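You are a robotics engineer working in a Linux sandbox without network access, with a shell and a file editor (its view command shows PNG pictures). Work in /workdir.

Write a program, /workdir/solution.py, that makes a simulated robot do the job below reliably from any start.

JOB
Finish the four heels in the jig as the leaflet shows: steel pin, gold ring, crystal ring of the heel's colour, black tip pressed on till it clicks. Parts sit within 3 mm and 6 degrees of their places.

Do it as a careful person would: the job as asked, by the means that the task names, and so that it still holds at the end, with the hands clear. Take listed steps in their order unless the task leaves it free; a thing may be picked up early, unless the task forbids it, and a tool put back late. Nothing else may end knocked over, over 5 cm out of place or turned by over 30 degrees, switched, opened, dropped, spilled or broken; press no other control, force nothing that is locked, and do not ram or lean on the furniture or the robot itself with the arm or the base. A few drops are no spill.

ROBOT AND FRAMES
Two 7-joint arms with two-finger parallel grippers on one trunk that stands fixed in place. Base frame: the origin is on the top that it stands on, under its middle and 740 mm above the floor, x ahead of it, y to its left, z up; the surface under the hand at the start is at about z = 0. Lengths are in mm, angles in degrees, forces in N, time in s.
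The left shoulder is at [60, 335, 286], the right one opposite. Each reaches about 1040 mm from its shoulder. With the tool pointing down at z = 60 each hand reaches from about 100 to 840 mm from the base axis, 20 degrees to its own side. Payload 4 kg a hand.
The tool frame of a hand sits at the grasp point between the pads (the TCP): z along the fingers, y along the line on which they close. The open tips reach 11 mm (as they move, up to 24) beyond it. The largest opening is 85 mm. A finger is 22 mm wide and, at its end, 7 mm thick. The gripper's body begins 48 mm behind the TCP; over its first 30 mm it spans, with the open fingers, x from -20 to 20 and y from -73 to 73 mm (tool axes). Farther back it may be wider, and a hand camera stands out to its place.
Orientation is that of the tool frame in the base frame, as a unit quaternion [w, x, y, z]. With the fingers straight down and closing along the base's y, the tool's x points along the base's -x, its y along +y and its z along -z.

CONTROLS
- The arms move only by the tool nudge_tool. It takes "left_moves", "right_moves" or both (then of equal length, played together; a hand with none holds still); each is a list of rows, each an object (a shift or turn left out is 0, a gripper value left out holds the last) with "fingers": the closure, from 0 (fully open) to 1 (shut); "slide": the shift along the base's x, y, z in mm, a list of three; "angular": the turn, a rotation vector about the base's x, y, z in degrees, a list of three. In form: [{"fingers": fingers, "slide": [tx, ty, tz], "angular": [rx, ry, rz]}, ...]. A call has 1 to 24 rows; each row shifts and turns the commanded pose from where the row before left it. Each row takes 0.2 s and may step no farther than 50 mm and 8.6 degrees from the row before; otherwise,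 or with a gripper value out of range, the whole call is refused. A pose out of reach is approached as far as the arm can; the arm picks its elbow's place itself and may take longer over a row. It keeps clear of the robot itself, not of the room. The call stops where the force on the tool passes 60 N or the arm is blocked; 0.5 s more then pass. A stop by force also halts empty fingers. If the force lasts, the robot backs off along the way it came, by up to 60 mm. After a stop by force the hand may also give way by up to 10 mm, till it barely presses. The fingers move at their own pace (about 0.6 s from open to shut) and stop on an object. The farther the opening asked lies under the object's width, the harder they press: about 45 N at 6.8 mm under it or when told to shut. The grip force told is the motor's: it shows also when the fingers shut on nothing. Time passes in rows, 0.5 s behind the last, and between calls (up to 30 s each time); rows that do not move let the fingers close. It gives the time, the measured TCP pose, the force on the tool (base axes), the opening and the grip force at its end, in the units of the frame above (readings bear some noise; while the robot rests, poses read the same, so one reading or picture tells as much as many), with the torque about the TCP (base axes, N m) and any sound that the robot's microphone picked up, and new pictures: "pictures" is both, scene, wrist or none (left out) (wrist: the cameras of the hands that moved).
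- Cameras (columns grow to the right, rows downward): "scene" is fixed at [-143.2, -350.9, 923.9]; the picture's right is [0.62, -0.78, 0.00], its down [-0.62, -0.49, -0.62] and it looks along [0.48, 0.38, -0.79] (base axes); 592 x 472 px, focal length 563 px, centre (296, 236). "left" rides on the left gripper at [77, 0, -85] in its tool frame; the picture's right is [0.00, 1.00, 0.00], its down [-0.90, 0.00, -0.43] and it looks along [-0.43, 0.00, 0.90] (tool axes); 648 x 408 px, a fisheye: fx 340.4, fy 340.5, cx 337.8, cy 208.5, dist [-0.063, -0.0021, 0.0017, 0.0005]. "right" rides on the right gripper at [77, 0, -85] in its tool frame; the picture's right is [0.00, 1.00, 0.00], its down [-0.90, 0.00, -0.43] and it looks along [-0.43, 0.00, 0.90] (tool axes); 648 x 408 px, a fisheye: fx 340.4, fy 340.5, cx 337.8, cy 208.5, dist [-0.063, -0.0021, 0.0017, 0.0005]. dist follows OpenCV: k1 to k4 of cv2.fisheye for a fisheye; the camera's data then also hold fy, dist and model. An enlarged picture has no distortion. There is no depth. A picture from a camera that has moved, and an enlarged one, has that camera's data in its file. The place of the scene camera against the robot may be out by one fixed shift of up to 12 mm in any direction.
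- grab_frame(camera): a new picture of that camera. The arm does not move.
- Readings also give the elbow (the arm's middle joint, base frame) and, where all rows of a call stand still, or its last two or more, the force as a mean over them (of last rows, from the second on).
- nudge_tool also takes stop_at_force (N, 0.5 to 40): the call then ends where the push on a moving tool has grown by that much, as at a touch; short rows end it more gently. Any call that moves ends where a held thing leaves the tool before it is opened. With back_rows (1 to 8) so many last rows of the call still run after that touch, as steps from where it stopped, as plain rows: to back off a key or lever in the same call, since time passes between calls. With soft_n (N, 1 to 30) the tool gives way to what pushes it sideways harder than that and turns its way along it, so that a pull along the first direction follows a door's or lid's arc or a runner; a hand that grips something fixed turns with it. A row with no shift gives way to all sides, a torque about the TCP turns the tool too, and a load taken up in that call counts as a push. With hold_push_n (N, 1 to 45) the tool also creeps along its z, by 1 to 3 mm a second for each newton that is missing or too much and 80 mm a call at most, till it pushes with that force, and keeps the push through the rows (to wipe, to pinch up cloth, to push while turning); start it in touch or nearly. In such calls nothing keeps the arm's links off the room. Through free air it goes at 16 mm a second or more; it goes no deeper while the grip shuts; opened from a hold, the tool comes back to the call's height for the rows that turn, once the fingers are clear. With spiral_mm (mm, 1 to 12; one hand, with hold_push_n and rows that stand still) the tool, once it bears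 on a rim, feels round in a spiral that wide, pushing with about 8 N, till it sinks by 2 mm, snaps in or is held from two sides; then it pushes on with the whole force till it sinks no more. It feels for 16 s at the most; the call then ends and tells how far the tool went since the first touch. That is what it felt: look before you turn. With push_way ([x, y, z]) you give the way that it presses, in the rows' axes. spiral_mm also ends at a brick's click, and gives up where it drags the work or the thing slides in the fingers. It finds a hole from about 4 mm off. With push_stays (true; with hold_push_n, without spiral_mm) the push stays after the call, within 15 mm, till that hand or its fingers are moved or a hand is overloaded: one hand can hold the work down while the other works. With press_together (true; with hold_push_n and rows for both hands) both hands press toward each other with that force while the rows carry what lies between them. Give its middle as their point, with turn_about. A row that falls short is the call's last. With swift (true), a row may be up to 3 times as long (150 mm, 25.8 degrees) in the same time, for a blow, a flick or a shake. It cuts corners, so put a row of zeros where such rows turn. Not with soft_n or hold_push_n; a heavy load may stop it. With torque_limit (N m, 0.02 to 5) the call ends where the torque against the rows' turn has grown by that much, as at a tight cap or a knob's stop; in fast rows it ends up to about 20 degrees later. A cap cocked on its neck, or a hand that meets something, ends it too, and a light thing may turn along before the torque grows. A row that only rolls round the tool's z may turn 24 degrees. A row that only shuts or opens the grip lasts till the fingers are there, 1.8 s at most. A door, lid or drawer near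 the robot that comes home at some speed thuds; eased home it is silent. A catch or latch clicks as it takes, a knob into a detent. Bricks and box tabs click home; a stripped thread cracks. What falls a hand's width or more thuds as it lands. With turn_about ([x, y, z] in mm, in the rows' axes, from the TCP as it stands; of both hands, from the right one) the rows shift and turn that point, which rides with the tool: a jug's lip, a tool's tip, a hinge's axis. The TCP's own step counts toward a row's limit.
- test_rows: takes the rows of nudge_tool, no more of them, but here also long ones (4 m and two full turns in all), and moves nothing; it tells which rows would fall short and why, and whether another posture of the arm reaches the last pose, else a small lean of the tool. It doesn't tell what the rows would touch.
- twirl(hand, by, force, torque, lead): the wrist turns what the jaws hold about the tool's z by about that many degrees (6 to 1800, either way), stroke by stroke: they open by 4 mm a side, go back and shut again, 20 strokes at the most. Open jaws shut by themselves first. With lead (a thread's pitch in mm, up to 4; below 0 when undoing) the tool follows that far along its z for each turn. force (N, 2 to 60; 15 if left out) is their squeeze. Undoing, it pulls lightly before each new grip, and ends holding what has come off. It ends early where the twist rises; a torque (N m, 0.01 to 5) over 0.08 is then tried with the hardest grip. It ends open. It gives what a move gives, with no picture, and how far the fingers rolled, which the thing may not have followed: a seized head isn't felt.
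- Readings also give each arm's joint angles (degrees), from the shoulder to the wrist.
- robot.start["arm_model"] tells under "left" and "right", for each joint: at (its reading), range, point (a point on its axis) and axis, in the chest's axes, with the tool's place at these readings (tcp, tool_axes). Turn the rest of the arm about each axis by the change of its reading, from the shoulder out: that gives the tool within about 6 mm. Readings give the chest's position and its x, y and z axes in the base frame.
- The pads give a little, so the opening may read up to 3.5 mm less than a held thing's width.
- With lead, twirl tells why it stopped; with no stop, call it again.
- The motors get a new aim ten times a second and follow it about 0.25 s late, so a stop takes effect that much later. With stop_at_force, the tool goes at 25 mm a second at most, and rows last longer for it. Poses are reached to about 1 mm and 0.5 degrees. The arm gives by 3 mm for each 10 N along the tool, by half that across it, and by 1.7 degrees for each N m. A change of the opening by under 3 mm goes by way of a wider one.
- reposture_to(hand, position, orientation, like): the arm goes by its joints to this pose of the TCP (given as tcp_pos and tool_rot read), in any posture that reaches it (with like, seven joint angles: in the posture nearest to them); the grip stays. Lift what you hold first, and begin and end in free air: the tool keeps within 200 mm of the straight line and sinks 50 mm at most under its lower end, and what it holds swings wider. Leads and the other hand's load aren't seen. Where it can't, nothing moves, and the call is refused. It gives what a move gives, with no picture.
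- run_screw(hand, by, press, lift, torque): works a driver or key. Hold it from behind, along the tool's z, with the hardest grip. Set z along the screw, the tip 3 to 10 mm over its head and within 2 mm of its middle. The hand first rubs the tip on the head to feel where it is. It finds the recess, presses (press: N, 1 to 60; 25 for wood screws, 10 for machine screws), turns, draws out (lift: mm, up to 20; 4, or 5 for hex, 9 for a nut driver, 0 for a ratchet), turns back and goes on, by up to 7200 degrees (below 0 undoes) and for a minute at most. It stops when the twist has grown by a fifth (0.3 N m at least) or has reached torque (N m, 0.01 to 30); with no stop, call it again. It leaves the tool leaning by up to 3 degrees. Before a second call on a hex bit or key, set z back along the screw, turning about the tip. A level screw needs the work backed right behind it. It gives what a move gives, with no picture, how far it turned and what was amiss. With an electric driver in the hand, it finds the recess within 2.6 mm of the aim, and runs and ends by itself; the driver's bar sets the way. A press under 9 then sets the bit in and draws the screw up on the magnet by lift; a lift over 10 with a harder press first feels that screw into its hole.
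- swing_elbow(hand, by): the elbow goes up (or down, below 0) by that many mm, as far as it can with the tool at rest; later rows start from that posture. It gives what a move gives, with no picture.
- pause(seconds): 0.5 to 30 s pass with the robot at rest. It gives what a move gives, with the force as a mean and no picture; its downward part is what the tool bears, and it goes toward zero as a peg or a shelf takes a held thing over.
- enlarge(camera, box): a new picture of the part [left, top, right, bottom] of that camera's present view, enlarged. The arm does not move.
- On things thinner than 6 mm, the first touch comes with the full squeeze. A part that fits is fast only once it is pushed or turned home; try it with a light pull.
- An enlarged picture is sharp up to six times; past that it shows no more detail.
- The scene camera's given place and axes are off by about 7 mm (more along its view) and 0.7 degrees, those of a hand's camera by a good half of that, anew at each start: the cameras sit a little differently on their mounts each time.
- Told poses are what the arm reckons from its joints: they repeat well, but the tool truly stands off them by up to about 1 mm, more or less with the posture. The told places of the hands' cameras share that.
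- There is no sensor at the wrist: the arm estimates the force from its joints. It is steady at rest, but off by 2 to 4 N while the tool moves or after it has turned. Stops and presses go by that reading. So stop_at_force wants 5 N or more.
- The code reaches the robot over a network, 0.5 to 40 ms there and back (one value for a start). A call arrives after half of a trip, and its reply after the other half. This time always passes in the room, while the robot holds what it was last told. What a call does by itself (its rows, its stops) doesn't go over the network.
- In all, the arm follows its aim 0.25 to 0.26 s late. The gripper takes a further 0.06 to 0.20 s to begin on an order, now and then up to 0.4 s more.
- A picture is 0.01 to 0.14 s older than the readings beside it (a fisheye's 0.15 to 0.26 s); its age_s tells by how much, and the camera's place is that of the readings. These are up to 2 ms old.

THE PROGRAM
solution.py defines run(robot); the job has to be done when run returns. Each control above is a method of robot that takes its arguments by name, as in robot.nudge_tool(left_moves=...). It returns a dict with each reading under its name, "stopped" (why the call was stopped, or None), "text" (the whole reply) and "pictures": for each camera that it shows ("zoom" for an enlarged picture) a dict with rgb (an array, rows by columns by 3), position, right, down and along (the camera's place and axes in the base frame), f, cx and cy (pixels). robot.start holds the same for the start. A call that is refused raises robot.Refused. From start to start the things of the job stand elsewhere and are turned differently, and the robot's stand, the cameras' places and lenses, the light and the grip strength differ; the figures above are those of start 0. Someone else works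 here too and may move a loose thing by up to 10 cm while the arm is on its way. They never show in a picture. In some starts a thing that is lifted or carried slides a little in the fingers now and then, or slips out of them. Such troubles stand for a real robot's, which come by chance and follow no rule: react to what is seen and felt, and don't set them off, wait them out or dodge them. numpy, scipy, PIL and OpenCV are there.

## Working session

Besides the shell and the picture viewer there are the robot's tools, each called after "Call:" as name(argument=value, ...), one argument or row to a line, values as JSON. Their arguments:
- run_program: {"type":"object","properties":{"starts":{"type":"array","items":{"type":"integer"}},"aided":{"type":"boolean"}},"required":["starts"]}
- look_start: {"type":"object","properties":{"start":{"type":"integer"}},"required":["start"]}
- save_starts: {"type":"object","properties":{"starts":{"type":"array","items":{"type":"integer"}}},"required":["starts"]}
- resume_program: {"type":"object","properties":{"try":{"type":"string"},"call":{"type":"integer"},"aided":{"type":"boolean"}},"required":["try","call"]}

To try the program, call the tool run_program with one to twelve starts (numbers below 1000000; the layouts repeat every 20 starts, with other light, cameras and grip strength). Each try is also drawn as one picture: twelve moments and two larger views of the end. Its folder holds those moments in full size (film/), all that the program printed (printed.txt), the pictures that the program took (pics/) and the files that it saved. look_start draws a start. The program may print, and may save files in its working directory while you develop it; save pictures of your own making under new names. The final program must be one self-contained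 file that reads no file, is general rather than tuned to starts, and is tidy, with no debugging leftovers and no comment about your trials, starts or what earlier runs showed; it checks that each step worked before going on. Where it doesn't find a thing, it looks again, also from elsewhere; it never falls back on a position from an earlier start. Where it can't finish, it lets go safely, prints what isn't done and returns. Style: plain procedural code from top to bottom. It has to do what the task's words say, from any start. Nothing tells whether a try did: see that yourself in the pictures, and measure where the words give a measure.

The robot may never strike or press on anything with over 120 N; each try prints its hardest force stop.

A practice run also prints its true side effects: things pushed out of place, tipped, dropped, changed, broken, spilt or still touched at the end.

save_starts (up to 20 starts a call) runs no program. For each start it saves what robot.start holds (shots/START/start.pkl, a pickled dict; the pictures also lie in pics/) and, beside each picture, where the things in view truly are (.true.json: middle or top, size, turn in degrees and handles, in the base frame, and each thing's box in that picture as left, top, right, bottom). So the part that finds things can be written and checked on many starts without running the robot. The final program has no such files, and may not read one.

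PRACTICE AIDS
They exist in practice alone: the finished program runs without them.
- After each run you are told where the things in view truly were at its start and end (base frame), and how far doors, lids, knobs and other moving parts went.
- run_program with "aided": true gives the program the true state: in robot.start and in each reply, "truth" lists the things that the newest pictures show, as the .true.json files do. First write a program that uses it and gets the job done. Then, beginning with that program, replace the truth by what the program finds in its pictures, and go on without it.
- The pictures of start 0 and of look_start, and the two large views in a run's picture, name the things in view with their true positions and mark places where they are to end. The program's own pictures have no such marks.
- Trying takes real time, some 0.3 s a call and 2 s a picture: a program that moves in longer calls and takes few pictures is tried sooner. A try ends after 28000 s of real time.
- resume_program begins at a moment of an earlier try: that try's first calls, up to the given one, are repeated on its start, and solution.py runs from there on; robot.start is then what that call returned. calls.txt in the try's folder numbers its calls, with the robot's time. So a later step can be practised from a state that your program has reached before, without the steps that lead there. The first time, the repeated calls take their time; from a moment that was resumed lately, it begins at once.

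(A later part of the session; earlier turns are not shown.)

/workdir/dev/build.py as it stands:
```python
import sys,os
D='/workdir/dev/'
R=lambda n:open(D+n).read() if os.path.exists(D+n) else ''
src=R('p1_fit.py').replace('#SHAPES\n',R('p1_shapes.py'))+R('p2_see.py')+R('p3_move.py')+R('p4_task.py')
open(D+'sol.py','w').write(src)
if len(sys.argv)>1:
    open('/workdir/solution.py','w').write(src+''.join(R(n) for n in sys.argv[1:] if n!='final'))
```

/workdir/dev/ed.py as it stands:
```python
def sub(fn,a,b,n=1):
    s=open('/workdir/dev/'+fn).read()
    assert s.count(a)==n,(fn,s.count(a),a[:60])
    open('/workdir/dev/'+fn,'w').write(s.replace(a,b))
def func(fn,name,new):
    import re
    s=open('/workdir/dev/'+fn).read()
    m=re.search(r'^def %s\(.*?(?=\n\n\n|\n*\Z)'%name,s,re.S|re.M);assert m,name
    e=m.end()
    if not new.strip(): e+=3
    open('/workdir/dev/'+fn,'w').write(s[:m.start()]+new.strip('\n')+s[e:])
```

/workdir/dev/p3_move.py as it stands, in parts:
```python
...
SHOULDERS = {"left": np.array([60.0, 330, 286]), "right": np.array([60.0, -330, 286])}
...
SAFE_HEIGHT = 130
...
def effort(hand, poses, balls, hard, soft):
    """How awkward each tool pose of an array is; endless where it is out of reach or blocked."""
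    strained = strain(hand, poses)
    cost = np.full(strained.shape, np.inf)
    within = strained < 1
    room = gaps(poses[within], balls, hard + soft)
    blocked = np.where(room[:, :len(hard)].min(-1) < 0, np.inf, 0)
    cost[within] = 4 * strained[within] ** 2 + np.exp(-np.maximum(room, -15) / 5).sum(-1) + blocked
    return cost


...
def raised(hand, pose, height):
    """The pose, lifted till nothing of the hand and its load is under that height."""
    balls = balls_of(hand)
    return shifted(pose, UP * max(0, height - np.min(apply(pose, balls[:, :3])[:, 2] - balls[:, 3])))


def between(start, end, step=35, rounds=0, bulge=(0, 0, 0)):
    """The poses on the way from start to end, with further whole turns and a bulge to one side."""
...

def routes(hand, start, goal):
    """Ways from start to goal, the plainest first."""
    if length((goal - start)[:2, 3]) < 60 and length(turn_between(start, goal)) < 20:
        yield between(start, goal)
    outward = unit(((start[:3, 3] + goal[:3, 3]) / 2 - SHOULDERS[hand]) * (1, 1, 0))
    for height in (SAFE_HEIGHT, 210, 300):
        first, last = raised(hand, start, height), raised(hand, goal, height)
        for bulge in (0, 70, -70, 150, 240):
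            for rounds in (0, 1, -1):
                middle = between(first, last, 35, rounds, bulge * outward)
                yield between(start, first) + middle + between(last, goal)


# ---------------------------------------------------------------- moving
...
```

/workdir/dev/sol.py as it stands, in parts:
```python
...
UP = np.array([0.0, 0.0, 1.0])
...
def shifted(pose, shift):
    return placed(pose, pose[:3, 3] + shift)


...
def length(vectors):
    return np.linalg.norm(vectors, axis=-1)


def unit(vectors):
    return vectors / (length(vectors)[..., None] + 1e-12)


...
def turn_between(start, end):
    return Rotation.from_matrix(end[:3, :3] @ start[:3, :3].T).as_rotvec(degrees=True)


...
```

```bash
cd /workdir/dev; python3 - <<'E'
from ed import *
P3,P4='p3_move.py','p4_task.py'
func(P3,'routes','''
def routes(hand, start, goal):
    """Ways from start to goal, the plainest first."""
    if length((goal - start)[:2, 3]) < 60 and length(turn_between(start, goal)) < 20:
        yield between(start, goal)
    outward = unit(((start[:3, 3] + goal[:3, 3]) / 2 - SHOULDERS[hand]) * (1, 1, 0))
    for side, drift in ((outward, 0), (np.cross(outward, UP), 0), (outward, 0.4), (np.cross(outward, UP), 0.4)):
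        for height in (SAFE_HEIGHT, 210, 300):
            for bulge in np.outer((0, 70, -70, 150, -150, 240), side):
                first, last = (shifted(raised(hand, pose, height), drift * bulge) for pose in (start, goal))
                for rounds in (0, 1, -1):
                    yield between(start, first) + between(first, last, 35, rounds, bulge) + between(last, goal)
''')
sub(P3,'''    cost[within] = 4 * strained[within] ** 2 + np.exp(-np.maximum(room, -15) / 5).sum(-1) + blocked''',
'''    berth = np.array([max(5, radius / 4) for _, _, radius in hard + soft])
    cost[within] = 4 * strained[within] ** 2 + np.exp(-np.maximum(room, -15) / berth).sum(-1) + blocked''')
E
python3 build.py devwrap.py; (python3 fake.py 14 1 4 9 & python3 fake.py 18 5 19 16; wait) | cut -c1-300
```

```text
18 [4, 4, 4, 3] sim 568 cpu 16 faults 0 l20 l-20 l-30 l-60 l20 r20 r20 r20 r20 r-0 r10 r20 r20 r20 r-20 []
14 [4, 4, 4, 3] sim 565 cpu 20 faults 0 l-30 l-10 l20 l-60 r20 r20 r20 r20 r20 r20 r20 r20 r20 r20 r20 []
5 [4, 4, 4, 3] sim 542 cpu 18 faults 0 l-30 l-30 l-30 l-20 r20 r20 r30 r45 r20 r20 r30 l20 r30 r20 r30 []
1 [0, 4, 4, 3] sim 542 cpu 19 faults 0 r30* l-10 l10 l-10 l20* l20* l20* l20* l20 l20 l20 l20 l10 l60 l20 l-30 []
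4 [4, 4, 4, 3] sim 553 cpu 21 faults 0 l-45 l20 l20 l20 l20 l20 l20 l20 l20 r30 r20 r20 r45 l20 r20 []
19 [4, 4, 4, 3] sim 539 cpu 27 faults 0 l10 l20 l20 l-45 l20 l20 l20 l20 l-20 l20 r30 r45 l10 l-20 l20 []
9 [4, 4, 4, 3] sim 598 cpu 23 faults 0 l20 l10 l20 l-60 l20 l20 l20 l20 r20 r20 r20 l20 l20 r20 r20 []
16 [4, 4, 4, 3] sim 523 cpu 21 faults 0 l-30 l20 l20 l20 l20 l20 l20 l20 l10 l20 r45 r30 l-20 l10 l20 []
```

Call:
run_program(
  starts=[0,1,2,3,4,5,7,9,14,16,18,19],
  aided=true,
)

```text
start 0: the program ran to its end; ended at 1020 s after 689 calls; force stops 0; side effects: none; picture: runs/010_start0/film.png
truly, at the start (base frame, mm): heel jig middle [445.0, 70.0, 19.0], turned -90.0 degrees; pink heel middle [410.0, 386.0, 42.0], turned -148.0 degrees; steel heel pin middle [480.0, -145.0, 39.0], turned -90.0 degrees; gold ring middle [271.0, 147.0, 13.0], turned -165.0 degrees; pink crystal ring middle [191.0, 149.0, 4.0], turned -154.0 degrees; pink heel middle [316.0, 456.0, 42.0], turned -8.0 degrees; steel heel pin middle [480.0, -185.0, 39.0], turned -90.0 degrees; gold ring middle [251.0, -312.0, 13.0], turned 54.0 degrees; pink crystal ring middle [303.0, 53.0, 13.0], turned 151.0 degrees; purple heel middle [545.0, 297.0, 42.0], turned 180.0 degrees; steel heel pin middle [480.0, -225.0, 39.0], turned -90.0 degrees; gold ring middle [356.0, 85.0, 13.0], turned -70.0 degrees; purple crystal ring middle [306.0, -3.0, 13.0], turned 75.0 degrees; purple heel middle [272.0, 236.0, 42.0], turned -114.0 degrees; steel heel pin middle [480.0, -265.0, 39.0], turned -90.0 degrees; gold ring middle [208.0, -148.0, 13.0], turned 89.0 degrees
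truly, at the end (base frame, mm): heel jig middle [445.0, 70.0, 19.0], turned -90.0 degrees; pink heel middle [450.0, 106.0, 54.0], turned -90.0 degrees; steel heel pin middle [452.0, 179.0, 85.0], turned -127.0 degrees; gold ring middle [451.0, 33.0, 90.0], turned -173.0 degrees; pink crystal ring middle [452.0, 107.0, 98.0], turned -157.0 degrees; pink heel middle [450.0, 178.0, 54.0], turned -90.0 degrees; gold ring middle [451.0, -37.0, 90.0], turned 55.0 degrees; pink crystal ring middle [452.0, 178.0, 98.0], turned 151.0 degrees; purple heel middle [449.0, 34.0, 54.0], turned -90.0 degrees; gold ring middle [452.0, 178.0, 90.0], turned -70.0 degrees; purple crystal ring middle [451.0, 34.0, 98.0], turned 75.0 degrees; purple heel middle [449.0, -37.0, 54.0], turned -90.0 degrees; gold ring middle [452.0, 106.0, 90.0], turned 99.0 degrees; purple crystal ring middle [452.0, -37.0, 98.0], turned -144.0 degrees; black heel tip middle [138.0, 24.0, 6.0], turned -175.0 degrees; black heel tip middle [452.0, 178.0, 108.0], turned 68.0 degrees
Heel 3, step 1: no purple heel shows where it was expected.
Heel 2, step 4: pocket 2 holds 5 parts, not 4.

start 1: the program ran to its end; ended at 913 s after 650 calls; force stops 0; side effects: none; picture: runs/010_start1/film.png
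truly, at the start (base frame, mm): heel jig middle [545.0, 386.0, 19.0], turned -166.0 degrees; pink heel middle [184.0, 424.0, 33.0], turned 6.0 degrees; steel heel pin middle [480.0, 255.0, 39.0], turned -90.0 degrees; gold ring middle [422.0, 220.0, 13.0], turned -127.0 degrees; pink crystal ring middle [483.0, 52.0, 13.0], turned -113.0 degrees; pink heel middle [342.0, 627.0, 42.0], turned -157.0 degrees; steel heel pin middle [480.0, 215.0, 39.0], turned -90.0 degrees; gold ring middle [328.0, 536.0, 13.0], turned -22.0 degrees; pink crystal ring middle [291.0, 345.0, 13.0], turned 138.0 degrees; purple heel middle [533.0, 743.0, 42.0], turned 90.0 degrees; steel heel pin middle [480.0, 175.0, 39.0], turned -90.0 degrees; gold ring middle [196.0, 347.0, 9.0], turned 88.0 degrees; purple crystal ring middle [225.0, 291.0, 13.0], turned -173.0 degrees; purple heel middle [268.0, 525.0, 42.0], turned -70.0 degrees; steel heel pin middle [480.0, 135.0, 39.0], turned -90.0 degrees; gold ring middle [320.0, 60.0, 13.0], turned 144.0 degrees
truly, at the end (base frame, mm): heel jig middle [545.0, 386.0, 19.0], turned -166.0 degrees; pink heel middle [651.0, 410.0, 53.0], turned -165.0 degrees; steel heel pin middle [651.0, 408.0, 84.0], turned -60.0 degrees; gold ring middle [512.0, 372.0, 90.0], turned -127.0 degrees; pink crystal ring middle [582.0, 389.0, 98.0], turned -113.0 degrees; pink heel middle [581.0, 391.0, 53.0], turned -166.0 degrees; steel heel pin middle [582.0, 389.0, 84.0], turned -85.0 degrees; gold ring middle [582.0, 389.0, 90.0], turned -23.0 degrees; pink crystal ring middle [651.0, 407.0, 98.0], turned -152.0 degrees; purple heel middle [441.0, 356.0, 54.0], turned -165.0 degrees; steel heel pin middle [512.0, 372.0, 84.0], turned -97.0 degrees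; gold ring middle [442.0, 354.0, 90.0], turned 130.0 degrees; purple crystal ring middle [512.0, 372.0, 98.0], turned -172.0 degrees; purple heel middle [511.0, 373.0, 54.0], turned -166.0 degrees; steel heel pin middle [441.0, 354.0, 85.0], turned -83.0 degrees; gold ring middle [651.0, 408.0, 90.0], turned -157.0 degrees

start 2: the program ran to its end; ended at 1448 s after 945 calls; force stops 0; side effects: none; picture: runs/010_start2/film.png
truly, at the start (base frame, mm): heel jig middle [445.0, 270.0, 19.0], turned -90.0 degrees; pink heel middle [237.0, 520.0, 42.0], turned 141.0 degrees; steel heel pin middle [480.0, 55.0, 39.0], turned -90.0 degrees; gold ring middle [549.0, -92.0, 13.0], turned -37.0 degrees; pink crystal ring middle [71.0, 90.0, 4.0], turned 24.0 degrees; pink heel middle [268.0, 384.0, 42.0], turned -151.0 degrees; steel heel pin middle [480.0, 15.0, 39.0], turned -90.0 degrees; gold ring middle [536.0, -4.0, 13.0], turned -56.0 degrees; pink crystal ring middle [115.0, -16.0, 4.0], turned 7.0 degrees; purple heel middle [312.0, 555.0, 42.0], turned 69.0 degrees; steel heel pin middle [480.0, -25.0, 39.0], turned -90.0 degrees; gold ring middle [291.0, 229.0, 13.0], turned 129.0 degrees; purple crystal ring middle [341.0, 203.0, 13.0], turned 89.0 degrees; purple heel middle [551.0, 334.0, 42.0], turned -1.0 degrees; steel heel pin middle [480.0, -65.0, 39.0], turned -90.0 degrees; gold ring middle [423.0, -127.0, 13.0], turned 125.0 degrees
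truly, at the end (base frame, mm): heel jig middle [445.0, 270.0, 19.0], turned -90.0 degrees; pink heel middle [450.0, 306.0, 54.0], turned -90.0 degrees; steel heel pin middle [566.0, 375.0, 12.0], turned -178.0 degrees; gold ring middle [549.0, -92.0, 13.0], turned -37.0 degrees; pink crystal ring middle [71.0, 90.0, 4.0], turned 24.0 degrees; pink heel middle [449.0, 378.0, 54.0], turned -90.0 degrees; steel heel pin middle [451.0, 234.0, 85.0], turned -98.0 degrees; gold ring middle [451.0, 379.0, 90.0], turned -107.0 degrees; pink crystal ring middle [450.0, 379.0, 98.0], turned 87.0 degrees; purple heel middle [449.0, 234.0, 54.0], turned -89.0 degrees; steel heel pin middle [451.0, 163.0, 85.0], turned -88.0 degrees; gold ring middle [451.0, 233.0, 90.0], turned 129.0 degrees; purple crystal ring middle [452.0, 163.0, 98.0], turned 90.0 degrees; purple heel middle [449.0, 163.0, 54.0], turned -90.0 degrees; steel heel pin middle [451.0, 378.0, 85.0], turned -70.0 degrees; gold ring middle [452.0, 163.0, 90.0], turned 154.0 degrees
Heel 1, step 1: the pink heel does not go into its place.
Heel 3, step 1: the fingers missed the purple heel.
Heel 4, step 1: the purple heel slipped out of the fingers.
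Heel 1, step 2: the steel pin slipped out of the fingers.
Heel 2, step 2: no pin stands at that place of the block.
Heel 2, step 2: no steel pin shows where it was expected.
Heel 2, step 2: no hand can grip the steel pin.
Heel 2, step 2: no steel pin shows where it was expected.
Heel 2, step 2: no hand can grip the steel pin.
Not done: heel 2 lacks steel pin, gold ring, crystal ring, black tip

start 3: the program ran to its end; ended at 1171 s after 794 calls; force stops 0; side effects: none; picture: runs/010_start3/film.png
truly, at the start (base frame, mm): heel jig middle [481.0, 506.0, 19.0], turned 103.0 degrees; pink heel middle [209.0, 675.0, 42.0], turned -105.0 degrees; steel heel pin middle [480.0, 255.0, 39.0], turned -90.0 degrees; gold ring middle [284.0, 185.0, 13.0], turned 129.0 degrees; pink crystal ring middle [535.0, 224.0, 13.0], turned -85.0 degrees; pink heel middle [405.0, 808.0, 42.0], turned 35.0 degrees; steel heel pin middle [480.0, 215.0, 39.0], turned -90.0 degrees; gold ring middle [569.0, 306.0, 13.0], turned -71.0 degrees; pink crystal ring middle [367.0, 461.0, 13.0], turned 52.0 degrees; purple heel middle [262.0, 540.0, 42.0], turned -156.0 degrees; steel heel pin middle [480.0, 175.0, 39.0], turned -90.0 degrees; gold ring middle [247.0, 429.0, 13.0], turned 56.0 degrees; purple crystal ring middle [397.0, 234.0, 13.0], turned -84.0 degrees; purple heel middle [503.0, 842.0, 42.0], turned -114.0 degrees; steel heel pin middle [480.0, 135.0, 39.0], turned -90.0 degrees; gold ring middle [371.0, 148.0, 13.0], turned 47.0 degrees
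truly, at the end (base frame, mm): heel jig middle [481.0, 506.0, 19.0], turned 103.0 degrees; pink heel middle [501.0, 400.0, 54.0], turned 103.0 degrees; steel heel pin middle [499.0, 400.0, 85.0], turned -84.0 degrees; gold ring middle [483.0, 469.0, 90.0], turned 128.0 degrees; pink crystal ring middle [483.0, 469.0, 98.0], turned -64.0 degrees; pink heel middle [485.0, 470.0, 54.0], turned 103.0 degrees; steel heel pin middle [483.0, 469.0, 85.0], turned -87.0 degrees; gold ring middle [499.0, 400.0, 90.0], turned -73.0 degrees; pink crystal ring middle [499.0, 400.0, 98.0], turned 52.0 degrees; purple heel middle [451.0, 610.0, 54.0], turned 103.0 degrees; steel heel pin middle [466.0, 539.0, 85.0], turned -69.0 degrees; gold ring middle [450.0, 610.0, 90.0], turned 57.0 degrees; purple crystal ring middle [467.0, 539.0, 98.0], turned -74.0 degrees; purple heel middle [468.0, 540.0, 54.0], turned 103.0 degrees; steel heel pin middle [449.0, 610.0, 85.0], turned -69.0 degrees; gold ring middle [467.0, 539.0, 90.0], turned 85.0 degrees
Heel 3, step 1: the part no longer shows at its place.
Heel 4, step 4: no hand can grip the purple crystal ring.
Heel 4, step 4: no hand can grip the purple crystal ring.
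Heel 4, step 4: no hand can grip the purple crystal ring.

start 4: the program ran to its end; ended at 974 s after 681 calls; force stops 0; side effects: none; picture: runs/010_start4/film.png
truly, at the start (base frame, mm): heel jig middle [395.0, 320.0, 19.0], turned -90.0 degrees; pink heel middle [136.0, 409.0, 38.0], turned 56.0 degrees; steel heel pin middle [430.0, 105.0, 39.0], turned -90.0 degrees; gold ring middle [511.0, -24.0, 13.0], turned -177.0 degrees; pink crystal ring middle [269.0, 295.0, 13.0], turned -167.0 degrees; pink heel middle [491.0, 366.0, 42.0], turned 138.0 degrees; steel heel pin middle [430.0, 65.0, 39.0], turned -90.0 degrees; gold ring middle [171.0, 333.0, 13.0], turned -61.0 degrees; pink crystal ring middle [247.0, -74.0, 13.0], turned -59.0 degrees; purple heel middle [384.0, 625.0, 42.0], turned 72.0 degrees; steel heel pin middle [430.0, 25.0, 39.0], turned -90.0 degrees; gold ring middle [292.0, 47.0, 13.0], turned -100.0 degrees; purple crystal ring middle [164.0, 124.0, 13.0], turned -110.0 degrees; purple heel middle [233.0, 646.0, 42.0], turned -122.0 degrees; steel heel pin middle [430.0, -15.0, 39.0], turned -90.0 degrees; gold ring middle [296.0, -30.0, 13.0], turned 18.0 degrees
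truly, at the end (base frame, mm): heel jig middle [395.0, 320.0, 19.0], turned -90.0 degrees; pink heel middle [400.0, 357.0, 54.0], turned -90.0 degrees; gold ring middle [402.0, 357.0, 90.0], turned 162.0 degrees; pink crystal ring middle [402.0, 357.0, 98.0], turned 159.0 degrees; pink heel middle [398.0, 428.0, 54.0], turned -90.0 degrees; gold ring middle [400.0, 429.0, 90.0], turned -106.0 degrees; pink crystal ring middle [400.0, 429.0, 98.0], turned -6.0 degrees; purple heel middle [400.0, 285.0, 54.0], turned -90.0 degrees; gold ring middle [402.0, 213.0, 90.0], turned -100.0 degrees; purple crystal ring middle [402.0, 285.0, 98.0], turned -152.0 degrees; purple heel middle [399.0, 213.0, 54.0], turned -90.0 degrees; gold ring middle [402.0, 286.0, 90.0], turned -3.0 degrees; purple crystal ring middle [402.0, 213.0, 98.0], turned -157.0 degrees; black heel tip middle [402.0, 357.0, 108.0], turned -171.0 degrees; black heel tip middle [401.0, 213.0, 108.0], turned 41.0 degrees; black heel tip middle [402.0, 285.0, 108.0], turned 66.0 degrees

start 5: the program ran to its end; ended at 1249 s after 874 calls; force stops 0; side effects: none; picture: runs/010_start5/film.png
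truly, at the start (base frame, mm): heel jig middle [218.0, 395.0, 19.0], turned 89.0 degrees; pink heel middle [425.0, 579.0, 42.0], turned -14.0 degrees; steel heel pin middle [480.0, 55.0, 39.0], turned -90.0 degrees; gold ring middle [455.0, 211.0, 13.0], turned -67.0 degrees; pink crystal ring middle [536.0, 270.0, 13.0], turned 152.0 degrees; pink heel middle [443.0, 421.0, 42.0], turned 88.0 degrees; steel heel pin middle [480.0, 15.0, 39.0], turned -90.0 degrees; gold ring middle [459.0, -146.0, 13.0], turned 84.0 degrees; pink crystal ring middle [336.0, -121.0, 13.0], turned -114.0 degrees; purple heel middle [499.0, 587.0, 42.0], turned -41.0 degrees; steel heel pin middle [480.0, -25.0, 39.0], turned -90.0 degrees; gold ring middle [302.0, 244.0, 13.0], turned 65.0 degrees; purple crystal ring middle [218.0, 121.0, 13.0], turned -95.0 degrees; purple heel middle [332.0, 381.0, 42.0], turned 29.0 degrees; steel heel pin middle [480.0, -65.0, 39.0], turned -90.0 degrees; gold ring middle [361.0, -162.0, 13.0], turned 93.0 degrees
truly, at the end (base frame, mm): heel jig middle [218.0, 395.0, 19.0], turned 89.0 degrees; pink heel middle [213.0, 360.0, 53.0], turned 89.0 degrees; gold ring middle [212.0, 360.0, 90.0], turned -66.0 degrees; pink crystal ring middle [211.0, 360.0, 98.0], turned -169.0 degrees; pink heel middle [212.0, 288.0, 53.0], turned 89.0 degrees; gold ring middle [214.0, 504.0, 90.0], turned 4.0 degrees; pink crystal ring middle [210.0, 288.0, 98.0], turned -114.0 degrees; purple heel middle [215.0, 431.0, 53.0], turned 90.0 degrees; gold ring middle [210.0, 288.0, 90.0], turned 25.0 degrees; purple crystal ring middle [214.0, 504.0, 98.0], turned 26.0 degrees; purple heel middle [216.0, 503.0, 53.0], turned 89.0 degrees; gold ring middle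 [214.0, 432.0, 90.0], turned 76.0 degrees; purple crystal ring middle [213.0, 432.0, 98.0], turned -9.0 degrees; black heel tip middle [211.0, 360.0, 108.0], turned -70.0 degrees; black heel tip middle [213.0, 431.0, 108.0], turned 128.0 degrees; black heel tip middle [214.0, 503.0, 108.0], turned -63.0 degrees
Heel 1, step 1: the pink heel does not go into its place.
Heel 3, step 1: the purple heel does not go into its place.

start 7: the program ran to its end; ended at 910 s after 628 calls; force stops 0; side effects: none; picture: runs/010_start7/film.png
truly, at the start (base frame, mm): heel jig middle [395.0, 120.0, 19.0], turned -90.0 degrees; pink heel middle [472.0, 388.0, 42.0], turned 70.0 degrees; steel heel pin middle [430.0, -95.0, 39.0], turned -90.0 degrees; gold ring middle [178.0, 177.0, 13.0], turned -69.0 degrees; pink crystal ring middle [309.0, 157.0, 13.0], turned -105.0 degrees; pink heel middle [497.0, 172.0, 42.0], turned -82.0 degrees; steel heel pin middle [430.0, -135.0, 39.0], turned -90.0 degrees; gold ring middle [295.0, -82.0, 13.0], turned 88.0 degrees; pink crystal ring middle [489.0, -177.0, 13.0], turned -67.0 degrees; purple heel middle [282.0, 360.0, 42.0], turned 0.0 degrees; steel heel pin middle [430.0, -175.0, 39.0], turned -90.0 degrees; gold ring middle [201.0, -310.0, 13.0], turned -111.0 degrees; purple crystal ring middle [519.0, -69.0, 13.0], turned 121.0 degrees; purple heel middle [253.0, 172.0, 42.0], turned 40.0 degrees; steel heel pin middle [430.0, -215.0, 39.0], turned -90.0 degrees; gold ring middle [135.0, -52.0, 4.0], turned 109.0 degrees
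truly, at the end (base frame, mm): heel jig middle [395.0, 120.0, 19.0], turned -90.0 degrees; pink heel middle [398.0, 229.0, 54.0], turned -89.0 degrees; steel heel pin middle [400.0, 228.0, 85.0], turned -66.0 degrees; pink crystal ring middle [400.0, 229.0, 98.0], turned -109.0 degrees; pink heel middle [399.0, 156.0, 54.0], turned -89.0 degrees; steel heel pin middle [401.0, 156.0, 85.0], turned -88.0 degrees; gold ring middle [400.0, 156.0, 90.0], turned 100.0 degrees; pink crystal ring middle [401.0, 156.0, 98.0], turned -28.0 degrees; purple heel middle [400.0, 84.0, 54.0], turned -90.0 degrees; steel heel pin middle [402.0, 84.0, 85.0], turned -87.0 degrees; gold ring middle [401.0, 12.0, 90.0], turned -112.0 degrees; purple crystal ring middle [402.0, 84.0, 98.0], turned 120.0 degrees; purple heel middle [399.0, 13.0, 54.0], turned -91.0 degrees; steel heel pin middle [401.0, 13.0, 85.0], turned -105.0 degrees; gold ring middle [400.0, 228.0, 90.0], turned 60.0 degrees; purple crystal ring middle [402.0, 13.0, 98.0], turned 59.0 degrees

start 9: the program ran to its end; ended at 1279 s after 822 calls; force stops 0; side effects: none; picture: runs/010_start9/film.png
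truly, at the start (base frame, mm): heel jig middle [444.0, 243.0, 19.0], turned 91.0 degrees; pink heel middle [526.0, 298.0, 42.0], turned -101.0 degrees; steel heel pin middle [480.0, 55.0, 39.0], turned -90.0 degrees; gold ring middle [261.0, 299.0, 13.0], turned -119.0 degrees; pink crystal ring middle [239.0, -164.0, 13.0], turned -141.0 degrees; pink heel middle [349.0, 550.0, 42.0], turned 11.0 degrees; steel heel pin middle [480.0, 15.0, 39.0], turned -90.0 degrees; gold ring middle [373.0, -151.0, 13.0], turned -2.0 degrees; pink crystal ring middle [368.0, 220.0, 13.0], turned -128.0 degrees; purple heel middle [518.0, 613.0, 42.0], turned 6.0 degrees; steel heel pin middle [480.0, -25.0, 39.0], turned -90.0 degrees; gold ring middle [232.0, 93.0, 13.0], turned -37.0 degrees; purple crystal ring middle [326.0, 170.0, 13.0], turned 98.0 degrees; purple heel middle [181.0, 411.0, 36.0], turned -47.0 degrees; steel heel pin middle [480.0, -65.0, 39.0], turned -90.0 degrees; gold ring middle [219.0, -95.0, 13.0], turned 45.0 degrees
truly, at the end (base frame, mm): heel jig middle [444.0, 243.0, 19.0], turned 91.0 degrees; pink heel middle [567.0, 162.0, 23.0], turned -12.0 degrees; gold ring middle [437.0, 352.0, 90.0], turned -112.0 degrees; pink crystal ring middle [439.0, 206.0, 98.0], turned -90.0 degrees; pink heel middle [441.0, 206.0, 54.0], turned 91.0 degrees; steel heel pin middle [437.0, 278.0, 85.0], turned -97.0 degrees; gold ring middle [373.0, -151.0, 13.0], turned -2.0 degrees; pink crystal ring middle [368.0, 220.0, 13.0], turned -128.0 degrees; purple heel middle [439.0, 352.0, 54.0], turned 90.0 degrees; steel heel pin middle [437.0, 352.0, 85.0], turned -90.0 degrees; gold ring middle [437.0, 278.0, 90.0], turned -36.0 degrees; purple crystal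 ring middle [437.0, 277.0, 98.0], turned 98.0 degrees; purple heel middle [440.0, 278.0, 54.0], turned 91.0 degrees; steel heel pin middle [480.0, -65.0, 39.0], turned -90.0 degrees; gold ring middle [439.0, 206.0, 90.0], turned 63.0 degrees; purple crystal ring middle [437.0, 351.0, 98.0], turned 21.0 degrees
Heel 1, step 1: no pink heel shows where it was expected.
Heel 1, step 1: the pink heel slipped out of the fingers.
Heel 1, step 1: no hand can grip the pink heel.
Heel 1, step 1: no hand can grip the pink heel.
Heel 1, step 1: no hand can grip the pink heel.
Heel 3, step 4: pocket 3 holds 5 parts, not 4.
Heel 4, step 5: the black tip slipped out of the fingers.
Heel 4, step 5: the black tip slipped out of the fingers.
Not done: heel 1 lacks heel, steel pin, gold ring, crystal ring, black tip

start 14: the program ran to its end; ended at 1074 s after 699 calls; force stops 0; side effects: none; picture: runs/010_start14/film.png
truly, at the start (base frame, mm): heel jig middle [335.0, 237.0, 19.0], turned 6.0 degrees; pink heel middle [430.0, 346.0, 42.0], turned 171.0 degrees; steel heel pin middle [480.0, -45.0, 39.0], turned -90.0 degrees; gold ring middle [232.0, 87.0, 13.0], turned -113.0 degrees; pink crystal ring middle [456.0, 36.0, 13.0], turned 110.0 degrees; pink heel middle [314.0, 473.0, 42.0], turned -34.0 degrees; steel heel pin middle [480.0, -85.0, 39.0], turned -90.0 degrees; gold ring middle [410.0, -247.0, 13.0], turned -102.0 degrees; pink crystal ring middle [556.0, -48.0, 13.0], turned 65.0 degrees; purple heel middle [442.0, 127.0, 42.0], turned 156.0 degrees; steel heel pin middle [480.0, -125.0, 39.0], turned -90.0 degrees; gold ring middle [230.0, 18.0, 13.0], turned 165.0 degrees; purple crystal ring middle [511.0, 56.0, 13.0],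 turned -32.0 degrees; purple heel middle [182.0, 369.0, 37.0], turned -84.0 degrees; steel heel pin middle [480.0, -165.0, 39.0], turned -90.0 degrees; gold ring middle [446.0, -225.0, 13.0], turned -169.0 degrees
truly, at the end (base frame, mm): heel jig middle [335.0, 237.0, 19.0], turned 6.0 degrees; pink heel middle [299.0, 237.0, 54.0], turned 5.0 degrees; gold ring middle [369.0, 246.0, 90.0], turned -122.0 degrees; pink crystal ring middle [226.0, 233.0, 98.0], turned 110.0 degrees; pink heel middle [226.0, 231.0, 54.0], turned 6.0 degrees; gold ring middle [227.0, 233.0, 90.0], turned -114.0 degrees; pink crystal ring middle [299.0, 240.0, 98.0], turned 65.0 degrees; purple heel middle [370.0, 245.0, 54.0], turned 6.0 degrees; gold ring middle [442.0, 254.0, 90.0], turned 117.0 degrees; purple crystal ring middle [369.0, 247.0, 98.0], turned -31.0 degrees; purple heel middle [443.0, 252.0, 54.0], turned 8.0 degrees; steel heel pin middle [442.0, 254.0, 85.0], turned -88.0 degrees; gold ring middle [299.0, 240.0, 90.0], turned -167.0 degrees; purple crystal ring middle [442.0, 254.0, 98.0], turned 94.0 degrees; black heel tip middle [226.0, 233.0, 108.0], turned -12.0 degrees; black heel tip middle [299.0, 239.0, 108.0], turned 32.0 degrees
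Heel 4, step 5: it found no way there; nothing moved.

start 16: the program ran to its end; ended at 947 s after 667 calls; force stops 0; side effects: none; picture: runs/010_start16/film.png
truly, at the start (base frame, mm): heel jig middle [445.0, 420.0, 19.0], turned -90.0 degrees; pink heel middle [181.0, 515.0, 36.0], turned -62.0 degrees; steel heel pin middle [480.0, 205.0, 39.0], turned -90.0 degrees; gold ring middle [245.0, -9.0, 13.0], turned 140.0 degrees; pink crystal ring middle [275.0, 450.0, 13.0], turned -123.0 degrees; pink heel middle [291.0, 592.0, 42.0], turned -62.0 degrees; steel heel pin middle [480.0, 165.0, 39.0], turned -90.0 degrees; gold ring middle [360.0, 3.0, 13.0], turned -136.0 degrees; pink crystal ring middle [525.0, 129.0, 13.0], turned -4.0 degrees; purple heel middle [466.0, 812.0, 42.0], turned -14.0 degrees; steel heel pin middle [480.0, 125.0, 39.0], turned -90.0 degrees; gold ring middle [171.0, 267.0, 4.0], turned 78.0 degrees; purple crystal ring middle [452.0, 12.0, 13.0], turned 162.0 degrees; purple heel middle [455.0, 626.0, 42.0], turned -164.0 degrees; steel heel pin middle [480.0, 85.0, 39.0], turned -90.0 degrees; gold ring middle [567.0, 52.0, 13.0], turned -155.0 degrees
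truly, at the end (base frame, mm): heel jig middle [445.0, 420.0, 19.0], turned -90.0 degrees; pink heel middle [448.0, 456.0, 54.0], turned -90.0 degrees; steel heel pin middle [451.0, 529.0, 85.0], turned -80.0 degrees; gold ring middle [451.0, 311.0, 90.0], turned 70.0 degrees; pink crystal ring middle [452.0, 529.0, 98.0], turned -156.0 degrees; pink heel middle [449.0, 529.0, 54.0], turned -90.0 degrees; steel heel pin middle [451.0, 456.0, 85.0], turned -84.0 degrees; gold ring middle [452.0, 529.0, 90.0], turned -94.0 degrees; pink crystal ring middle [450.0, 456.0, 98.0], turned -6.0 degrees; purple heel middle [449.0, 312.0, 54.0], turned -89.0 degrees; steel heel pin middle [451.0, 385.0, 85.0], turned -79.0 degrees; gold ring middle [450.0, 457.0, 90.0], turned -12.0 degrees; purple crystal ring middle [451.0, 385.0, 98.0], turned -139.0 degrees; purple heel middle [449.0, 385.0, 54.0], turned -91.0 degrees; steel heel pin middle [451.0, 312.0, 85.0], turned -89.0 degrees; gold ring middle [451.0, 385.0, 90.0], turned -155.0 degrees

start 18: the program ran to its end; ended at 1223 s after 803 calls; force stops 0; side effects: none; picture: runs/010_start18/film.png
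truly, at the start (base frame, mm): heel jig middle [187.0, 207.0, 18.0], turned -174.0 degrees; pink heel middle [469.0, 549.0, 42.0], turned -105.0 degrees; steel heel pin middle [480.0, -45.0, 39.0], turned -90.0 degrees; gold ring middle [556.0, 228.0, 13.0], turned 131.0 degrees; pink crystal ring middle [402.0, 161.0, 13.0], turned 162.0 degrees; pink heel middle [393.0, 471.0, 42.0], turned 129.0 degrees; steel heel pin middle [480.0, -85.0, 39.0], turned -90.0 degrees; gold ring middle [431.0, -176.0, 13.0], turned 67.0 degrees; pink crystal ring middle [295.0, 5.0, 13.0], turned -168.0 degrees; purple heel middle [518.0, 483.0, 42.0], turned -39.0 degrees; steel heel pin middle [480.0, -125.0, 39.0], turned -90.0 degrees; gold ring middle [352.0, -267.0, 13.0], turned 144.0 degrees; purple crystal ring middle [123.0, -93.0, 4.0], turned 56.0 degrees; purple heel middle [188.0, 337.0, 37.0], turned -101.0 degrees; steel heel pin middle [480.0, -165.0, 39.0], turned -90.0 degrees; gold ring middle [550.0, 58.0, 13.0], turned -130.0 degrees
truly, at the end (base frame, mm): heel jig middle [187.0, 207.0, 18.0], turned -174.0 degrees; pink heel middle [222.0, 207.0, 54.0], turned -175.0 degrees; gold ring middle [220.0, 205.0, 91.0], turned 131.0 degrees; pink crystal ring middle [219.0, 205.0, 99.0], turned 156.0 degrees; pink heel middle [293.0, 215.0, 58.0], turned -176.0 degrees; gold ring middle [291.0, 213.0, 95.0], turned 119.0 degrees; pink crystal ring middle [291.0, 213.0, 103.0], turned -167.0 degrees; purple heel middle [79.0, 191.0, 47.0], turned -173.0 degrees; steel heel pin middle [148.0, 198.0, 82.0], turned -149.0 degrees; gold ring middle [352.0, -267.0, 13.0], turned 144.0 degrees; purple crystal ring middle [123.0, -93.0, 4.0], turned 56.0 degrees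; purple heel middle [150.0, 199.0, 51.0], turned -172.0 degrees; steel heel pin middle [46.0, 59.0, 3.0], turned 67.0 degrees; gold ring middle [148.0, 197.0, 87.0], turned -69.0 degrees; purple crystal ring middle [147.0, 197.0, 95.0], turned -51.0 degrees; black heel tip middle [219.0, 205.0, 109.0], turned -21.0 degrees
Heel 4, step 2: the steel pin slipped out of the fingers.
Heel 4, step 2: no pin stands at that place of the block.
Heel 4, step 2: no steel pin shows where it was expected.
Heel 4, step 2: no pin stands at that place of the block.
Heel 4, step 2: no hand can grip the steel pin.
Not done: heel 4 lacks steel pin, gold ring, crystal ring, black tip

start 19: the program ran to its end; ended at 1662 s after 1200 calls; force stops 0; side effects: none; picture: runs/010_start19/film.png
truly, at the start (base frame, mm): heel jig middle [445.0, 370.0, 19.0], turned -90.0 degrees; pink heel middle [244.0, 518.0, 42.0], turned 169.0 degrees; steel heel pin middle [480.0, 155.0, 39.0], turned -90.0 degrees; gold ring middle [229.0, 214.0, 13.0], turned 179.0 degrees; pink crystal ring middle [366.0, 455.0, 13.0], turned 17.0 degrees; pink heel middle [380.0, 606.0, 42.0], turned 70.0 degrees; steel heel pin middle [480.0, 115.0, 39.0], turned -90.0 degrees; gold ring middle [405.0, 163.0, 13.0], turned 39.0 degrees; pink crystal ring middle [312.0, 343.0, 13.0], turned 129.0 degrees; purple heel middle [506.0, 706.0, 42.0], turned -55.0 degrees; steel heel pin middle [480.0, 75.0, 39.0], turned -90.0 degrees; gold ring middle [372.0, 373.0, 13.0], turned -37.0 degrees; purple crystal ring middle [424.0, 85.0, 13.0], turned 177.0 degrees; purple heel middle [190.0, 439.0, 39.0], turned 25.0 degrees; steel heel pin middle [480.0, 35.0, 39.0], turned -90.0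 degrees; gold ring middle [537.0, 282.0, 13.0], turned 39.0 degrees
truly, at the end (base frame, mm): heel jig middle [445.0, 370.0, 19.0], turned -90.0 degrees; pink heel middle [450.0, 478.0, 54.0], turned -90.0 degrees; gold ring middle [452.0, 262.0, 90.0], turned -172.0 degrees; pink crystal ring middle [452.0, 479.0, 98.0], turned 16.0 degrees; pink heel middle [449.0, 407.0, 54.0], turned -90.0 degrees; gold ring middle [451.0, 334.0, 90.0], turned 50.0 degrees; pink crystal ring middle [451.0, 407.0, 98.0], turned 130.0 degrees; purple heel middle [449.0, 262.0, 54.0], turned -90.0 degrees; gold ring middle [451.0, 407.0, 90.0], turned -28.0 degrees; purple crystal ring middle [451.0, 333.0, 98.0], turned -163.0 degrees; purple heel middle [449.0, 334.0, 54.0], turned -89.0 degrees; steel heel pin middle [451.0, 263.0, 85.0], turned -88.0 degrees; gold ring middle [452.0, 479.0, 90.0], turned 49.0 degrees; purple crystal ring middle [452.0, 262.0, 98.0], turned -19.0 degrees; black heel tip middle [350.0, 61.0, 15.0], turned -82.0 degrees; black heel tip middle [452.0, 478.0, 108.0], turned -99.0 degrees
Heel 4, step 5: the black tip does not go into its place.
Heel 4, step 5: the black tip does not go into its place.
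Heel 4, step 5: the black tip does not go into its place.
Heel 4, step 5: the black tip does not go into its place.
Heel 4, step 5: the black tip does not go into its place.
Not done: heel 4 lacks black tip
```

```bash
cd /workdir
for s in 0 1 2 3 4 5 7 9 14 16 18 19; do echo "$s swing $(grep -c swing_elbow runs/010_start$s/log.txt) repost $(grep -c reposture runs/010_start$s/log.txt) short $(grep -c SHORT runs/010_start$s/log.txt) pushes $(grep -c 'push left' runs/010_start$s/log.txt) grasps $(grep -c ' grasp' runs/010_start$s/log.txt) snaps $(grep -c snap runs/010_start$s/log.txt) $(tail -1 runs/010_start$s/log.txt)"; done; grep -H -E 'SHORT|refused' runs/010_*/log.txt | cut -c10-210 | head -20; grep -h reposture runs/010_*/log.txt | awk '$1>30' | head -8
```

```text
0 swing 16 repost 6 short 0 pushes 19 grasps 19 snaps 3 1019.7 c689 END [5, 5, 5, 5] cpu 93
1 swing 10 repost 3 short 0 pushes 20 grasps 20 snaps 4  913.3 c650 END [5, 5, 5, 5] cpu 69
2 swing 20 repost 7 short 0 pushes 24 grasps 20 snaps 3 1447.5 c945 END [5, 1, 5, 5] cpu 144
3 swing 14 repost 5 short 0 pushes 20 grasps 20 snaps 4 1170.6 c794 END [5, 5, 5, 5] cpu 106
4 swing 11 repost 5 short 0 pushes 20 grasps 20 snaps 4  974.4 c681 END [5, 5, 5, 5] cpu 81
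5 swing 12 repost 6 short 0 pushes 36 grasps 22 snaps 4 1248.5 c874 END [5, 5, 5, 5] cpu 90
7 swing 10 repost 5 short 0 pushes 20 grasps 20 snaps 4  909.6 c628 END [5, 5, 5, 5] cpu 71
9 swing 10 repost 11 short 0 pushes 15 grasps 17 snaps 2 1278.7 c822 END [0, 5, 5, 5] cpu 158
14 swing 9 repost 4 short 0 pushes 20 grasps 20 snaps 4 1073.6 c699 END [5, 5, 5, 5] cpu 106
16 swing 9 repost 5 short 0 pushes 21 grasps 20 snaps 4  947.2 c667 END [5, 5, 5, 5] cpu 81
18 swing 16 repost 13 short 0 pushes 17 grasps 17 snaps 3 1222.7 c803 END [5, 5, 5, 1] cpu 101
19 swing 19 repost 11 short 0 pushes 59 grasps 24 snaps 3 1662.4 c1200 END [5, 5, 5, 4] cpu 109
start14/log.txt: 966.0 c629 TROUBLE refused reposture_to it found no way there; nothing moved
 178.8 c111   * reposture_to left [ 63 -37  96  89  37  86  16] [-73  17  -9  87   3  75  49] 6.7s
 241.8 c141   * reposture_to left [-72 -16 -55 110 -11  64  -9] [-10  -8 -10 111   6  63 -32] 3.5s
 783.0 c518   * reposture_to right [ 72 -30  81 104  30  81   2] [-45   5  -6 102   0  72  38] 6.1s
1012.1 c688   * reposture_to left [ 65 -32 104  89  31  83  37] [-70  16  -6  87   2  75  64] 6.7s
  61.8 c39   * reposture_to left [  16    7  -58  100   19   83 -123] [  63    3   -6  101   14   82 -117] 3.2s
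 241.5 c142   * reposture_to left [-29  21  53  89 -17  78   9] [-57  16  11  88  -3  75  -5] 2.6s
 966.0 c629 TROUBLE refused reposture_to it found no way there; nothing moved
  59.8 c37   * reposture_to left [-25  -1 -55 105  12  68 -63] [  4  -1 -26 105  13  68 -65] 2.7s
```

```bash
cd /workdir; grep -v -E 'swing| cal | parts ' runs/010_start5/log.txt | head -62 | cut -c1-130
```

```text
   0.9 c2   * reposture_to left [  18   14   45   84  -10   85 -152] [-14  12   1  83   0  83   0] 8.4s
  10.2 c4   * reposture_to right [ 52  23   5  72  -2  84 133] [48 23  0 72  0 83  0] 7.4s
  60.0 c37   * reposture_to left [-50 -13 -61 108  -5  64 -25] [ 13  -5 -12 109   9  64 -44] 3.6s
  69.6 c43 jig [219. 396.  21.] t0.0 y90 ['pink', 'pink', 'purple', 'purple']
  69.6 c43 == choose pink heel [439.8 421.2  30. ] 0.97
  69.6 c43 plan left [446.5 423.   81.1] t150.0 y15 lean -30 strain 0.00 True
  82.0 c49 loose [441.1 420.7   9.5] t0.2 y90 0.9 pic 16
  82.0 c49 plan left [447.8 420.7  76.7] t150.2 y0 lean -30 strain 0.00 True
  94.1 c58 grasp 17.7 23.3
 101.8 c63 pocket 0 [209.3 287.2  21.4] t0.2 y89 0.98 pic 18
 101.8 c64 load [ 0.2  0.2 -0. ] [-1.4 -0.1 -1.5] 0.8 pic 19
 110.0 c70 push left 6.2 off [ 0.6 -0.1] F [ 0.5 -0.3  1.5] w 17.7 False
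 115.3 c75 pocket 0 [209.2 287.1  21.7] t0.3 y89 0.93 pic 21
 115.3 c76 load [ 0.   0.1 -0.1] [-0.6 -0.1 -1.2] 0.8 pic 22
 124.3 c83 push left 6.1 off [ 0.9 -0.2] F [ 0.9 -0.2  0.8] w 17.7 False
 130.6 c89 push left 6.5 off [1.1 0.1] F [1.5 0.1 3. ] w 17.7 False
 136.1 c94 push left 6.1 off [ 0.1 -0.5] F [ 0.3 -0.9  1.1] w 17.7 False
 141.5 c99 push left 6.4 off [ 0.8 -0. ] F [ 0.8 -0.1 -0.3] w 17.7 False
 148.8 c106 push left 6.8 off [ 0.3 -0.6] F [ 0.6 -0.2  2.1] w 17.7 False
 156.8 c114 push left 7.5 off [0.7 0.2] F [ 0.8  0.4 -0.3] w 17.7 False
 161.4 c118 push left 6.2 off [-1.  0.] F [-1.8  1.4  2.8] w 17.7 False
 162.3 c119 TROUBLE in fit_on the pink heel does not go into its place
 176.3 c126 set aside [350.2  60.   42. ]
 219.5 c155 jig [219. 396.  21.] t0.0 y90 ['pink', 'pink', 'purple', 'purple']
 219.5 c155 == choose pink heel [424.7 579.8  30. ] 0.97
 219.5 c155 plan left [431.4 581.6  81.1] t150.0 y15 lean -30 strain 0.00 True
 231.9 c161 loose [425.4 581.    9.9] t0.3 y-14 0.85 pic 35
 231.9 c161 plan left [425.2 573.8  77. ] t149.9 y-89 lean -30 strain 0.00 True
 239.0 c164 again [-0.5 -0.8 -0. ] 0.78
 244.8 c168 grasp 16.8 22.8
 253.3 c173 pocket 1 [210.8 358.9  22. ] t0.6 y89 0.94 pic 38
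 253.3 c174 load [0.1 0.1 0.2] [-0.3  0.  -0.3] 0.77 pic 39
 261.2 c179 push left -0.1 off [ 0.2 -0.2] F [ 0.1 -0.5  0.4] w 16.8 False
 266.7 c185 stack 1 1 [208.9 358.2  20.5] t0.8 y89 0.98 0.98 1.0 pic 41
 266.7 c185 == choose purple heel [331.8 381.7  30. ] 0.96
 266.7 c185 plan left [338.6 383.5  81.1] t150.0 y15 lean -30 strain 0.00 True
 271.9 c190 loose [330.9 382.6   9.5] t0.2 y28 0.91 pic 43
 271.9 c190 plan left [337.5 384.   76.7] t150.2 y13 lean -30 strain 0.00 True
 279.2 c194 grasp 16.8 22.8
 286.2 c199 pocket 2 [212.4 430.4  20.4] t1.1 y89 0.96 pic 45
 286.2 c200 load [-0.1 -0.3 -0.3] [ 1.2 -0.3  1.3] 0.89 pic 46
 297.4 c209 push left 7.2 off [0.2 0.5] F [0.6 1.4 0.2] w 16.8 False
 301.9 c214 pocket 2 [212.3 430.9  22.3] t0.5 y89 0.95 pic 48
 301.9 c215 load [-0.  -0.1  0. ] [ 0.2 -0.   0.2] 0.78 pic 49
 311.4 c222 push left 5.0 off [0.9 0.5] F [ 1.7 -0.6  1.9] w 16.8 False
 320.6 c231 push left 6.0 off [0.3 1. ] F [0.2 0.1 0.3] w 16.8 False
 328.1 c238 push left 5.5 off [ 0. -1.] F [-0.3 -0.6  1. ] w 16.8 False
 333.8 c243 push left 5.3 off [-0.2  0.3] F [-0.9  0.4  0.1] w 16.8 False
 340.2 c249 push left 6.9 off [0.2 0.2] F [-1.1  0.2  1.1] w 16.8 False
 346.5 c255 push left 7.1 off [0.4 0.5] F [0.7 0.3 0.4] w 16.8 False
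 352.2 c260 push left 6.0 off [-0.3 -0.9] F [ 0.  -1.2  1.4] w 16.3 False
 353.1 c261 TROUBLE in fit_on the purple heel does not go into its place
 365.8 c267 set aside [350.5 160.3  42.2]
 408.7 c296 jig [216. 396.  21.] t0.0 y90 ['pink', 'pink', 'purple', 'purple']
 408.7 c296 == choose purple heel [351.  161.3  30. ] 0.96
 408.7 c296 plan left [347.6 157.9  82.2] t160.0 y45 lean 20 strain 0.10 True
 419.6 c301 loose [350.5 160.3   8.8] t0.3 y102 0.85 pic 62
 419.6 c301 plan left [354.2 163.8  76.9] t159.7 y42 lean -20 strain 0.00 True
 424.7 c304 again [-0.7 -0.   0. ] 0.74
 430.5 c308 grasp 17.2 23.1
 438.5 c313 pocket 3 [213.8 502.4  21.5] t0.5 y89 0.97 pic 65
 438.5 c314 load [ 0.8 -0.4 -1.1] [0.9 0.4 1.3] 0.86 pic 66
```

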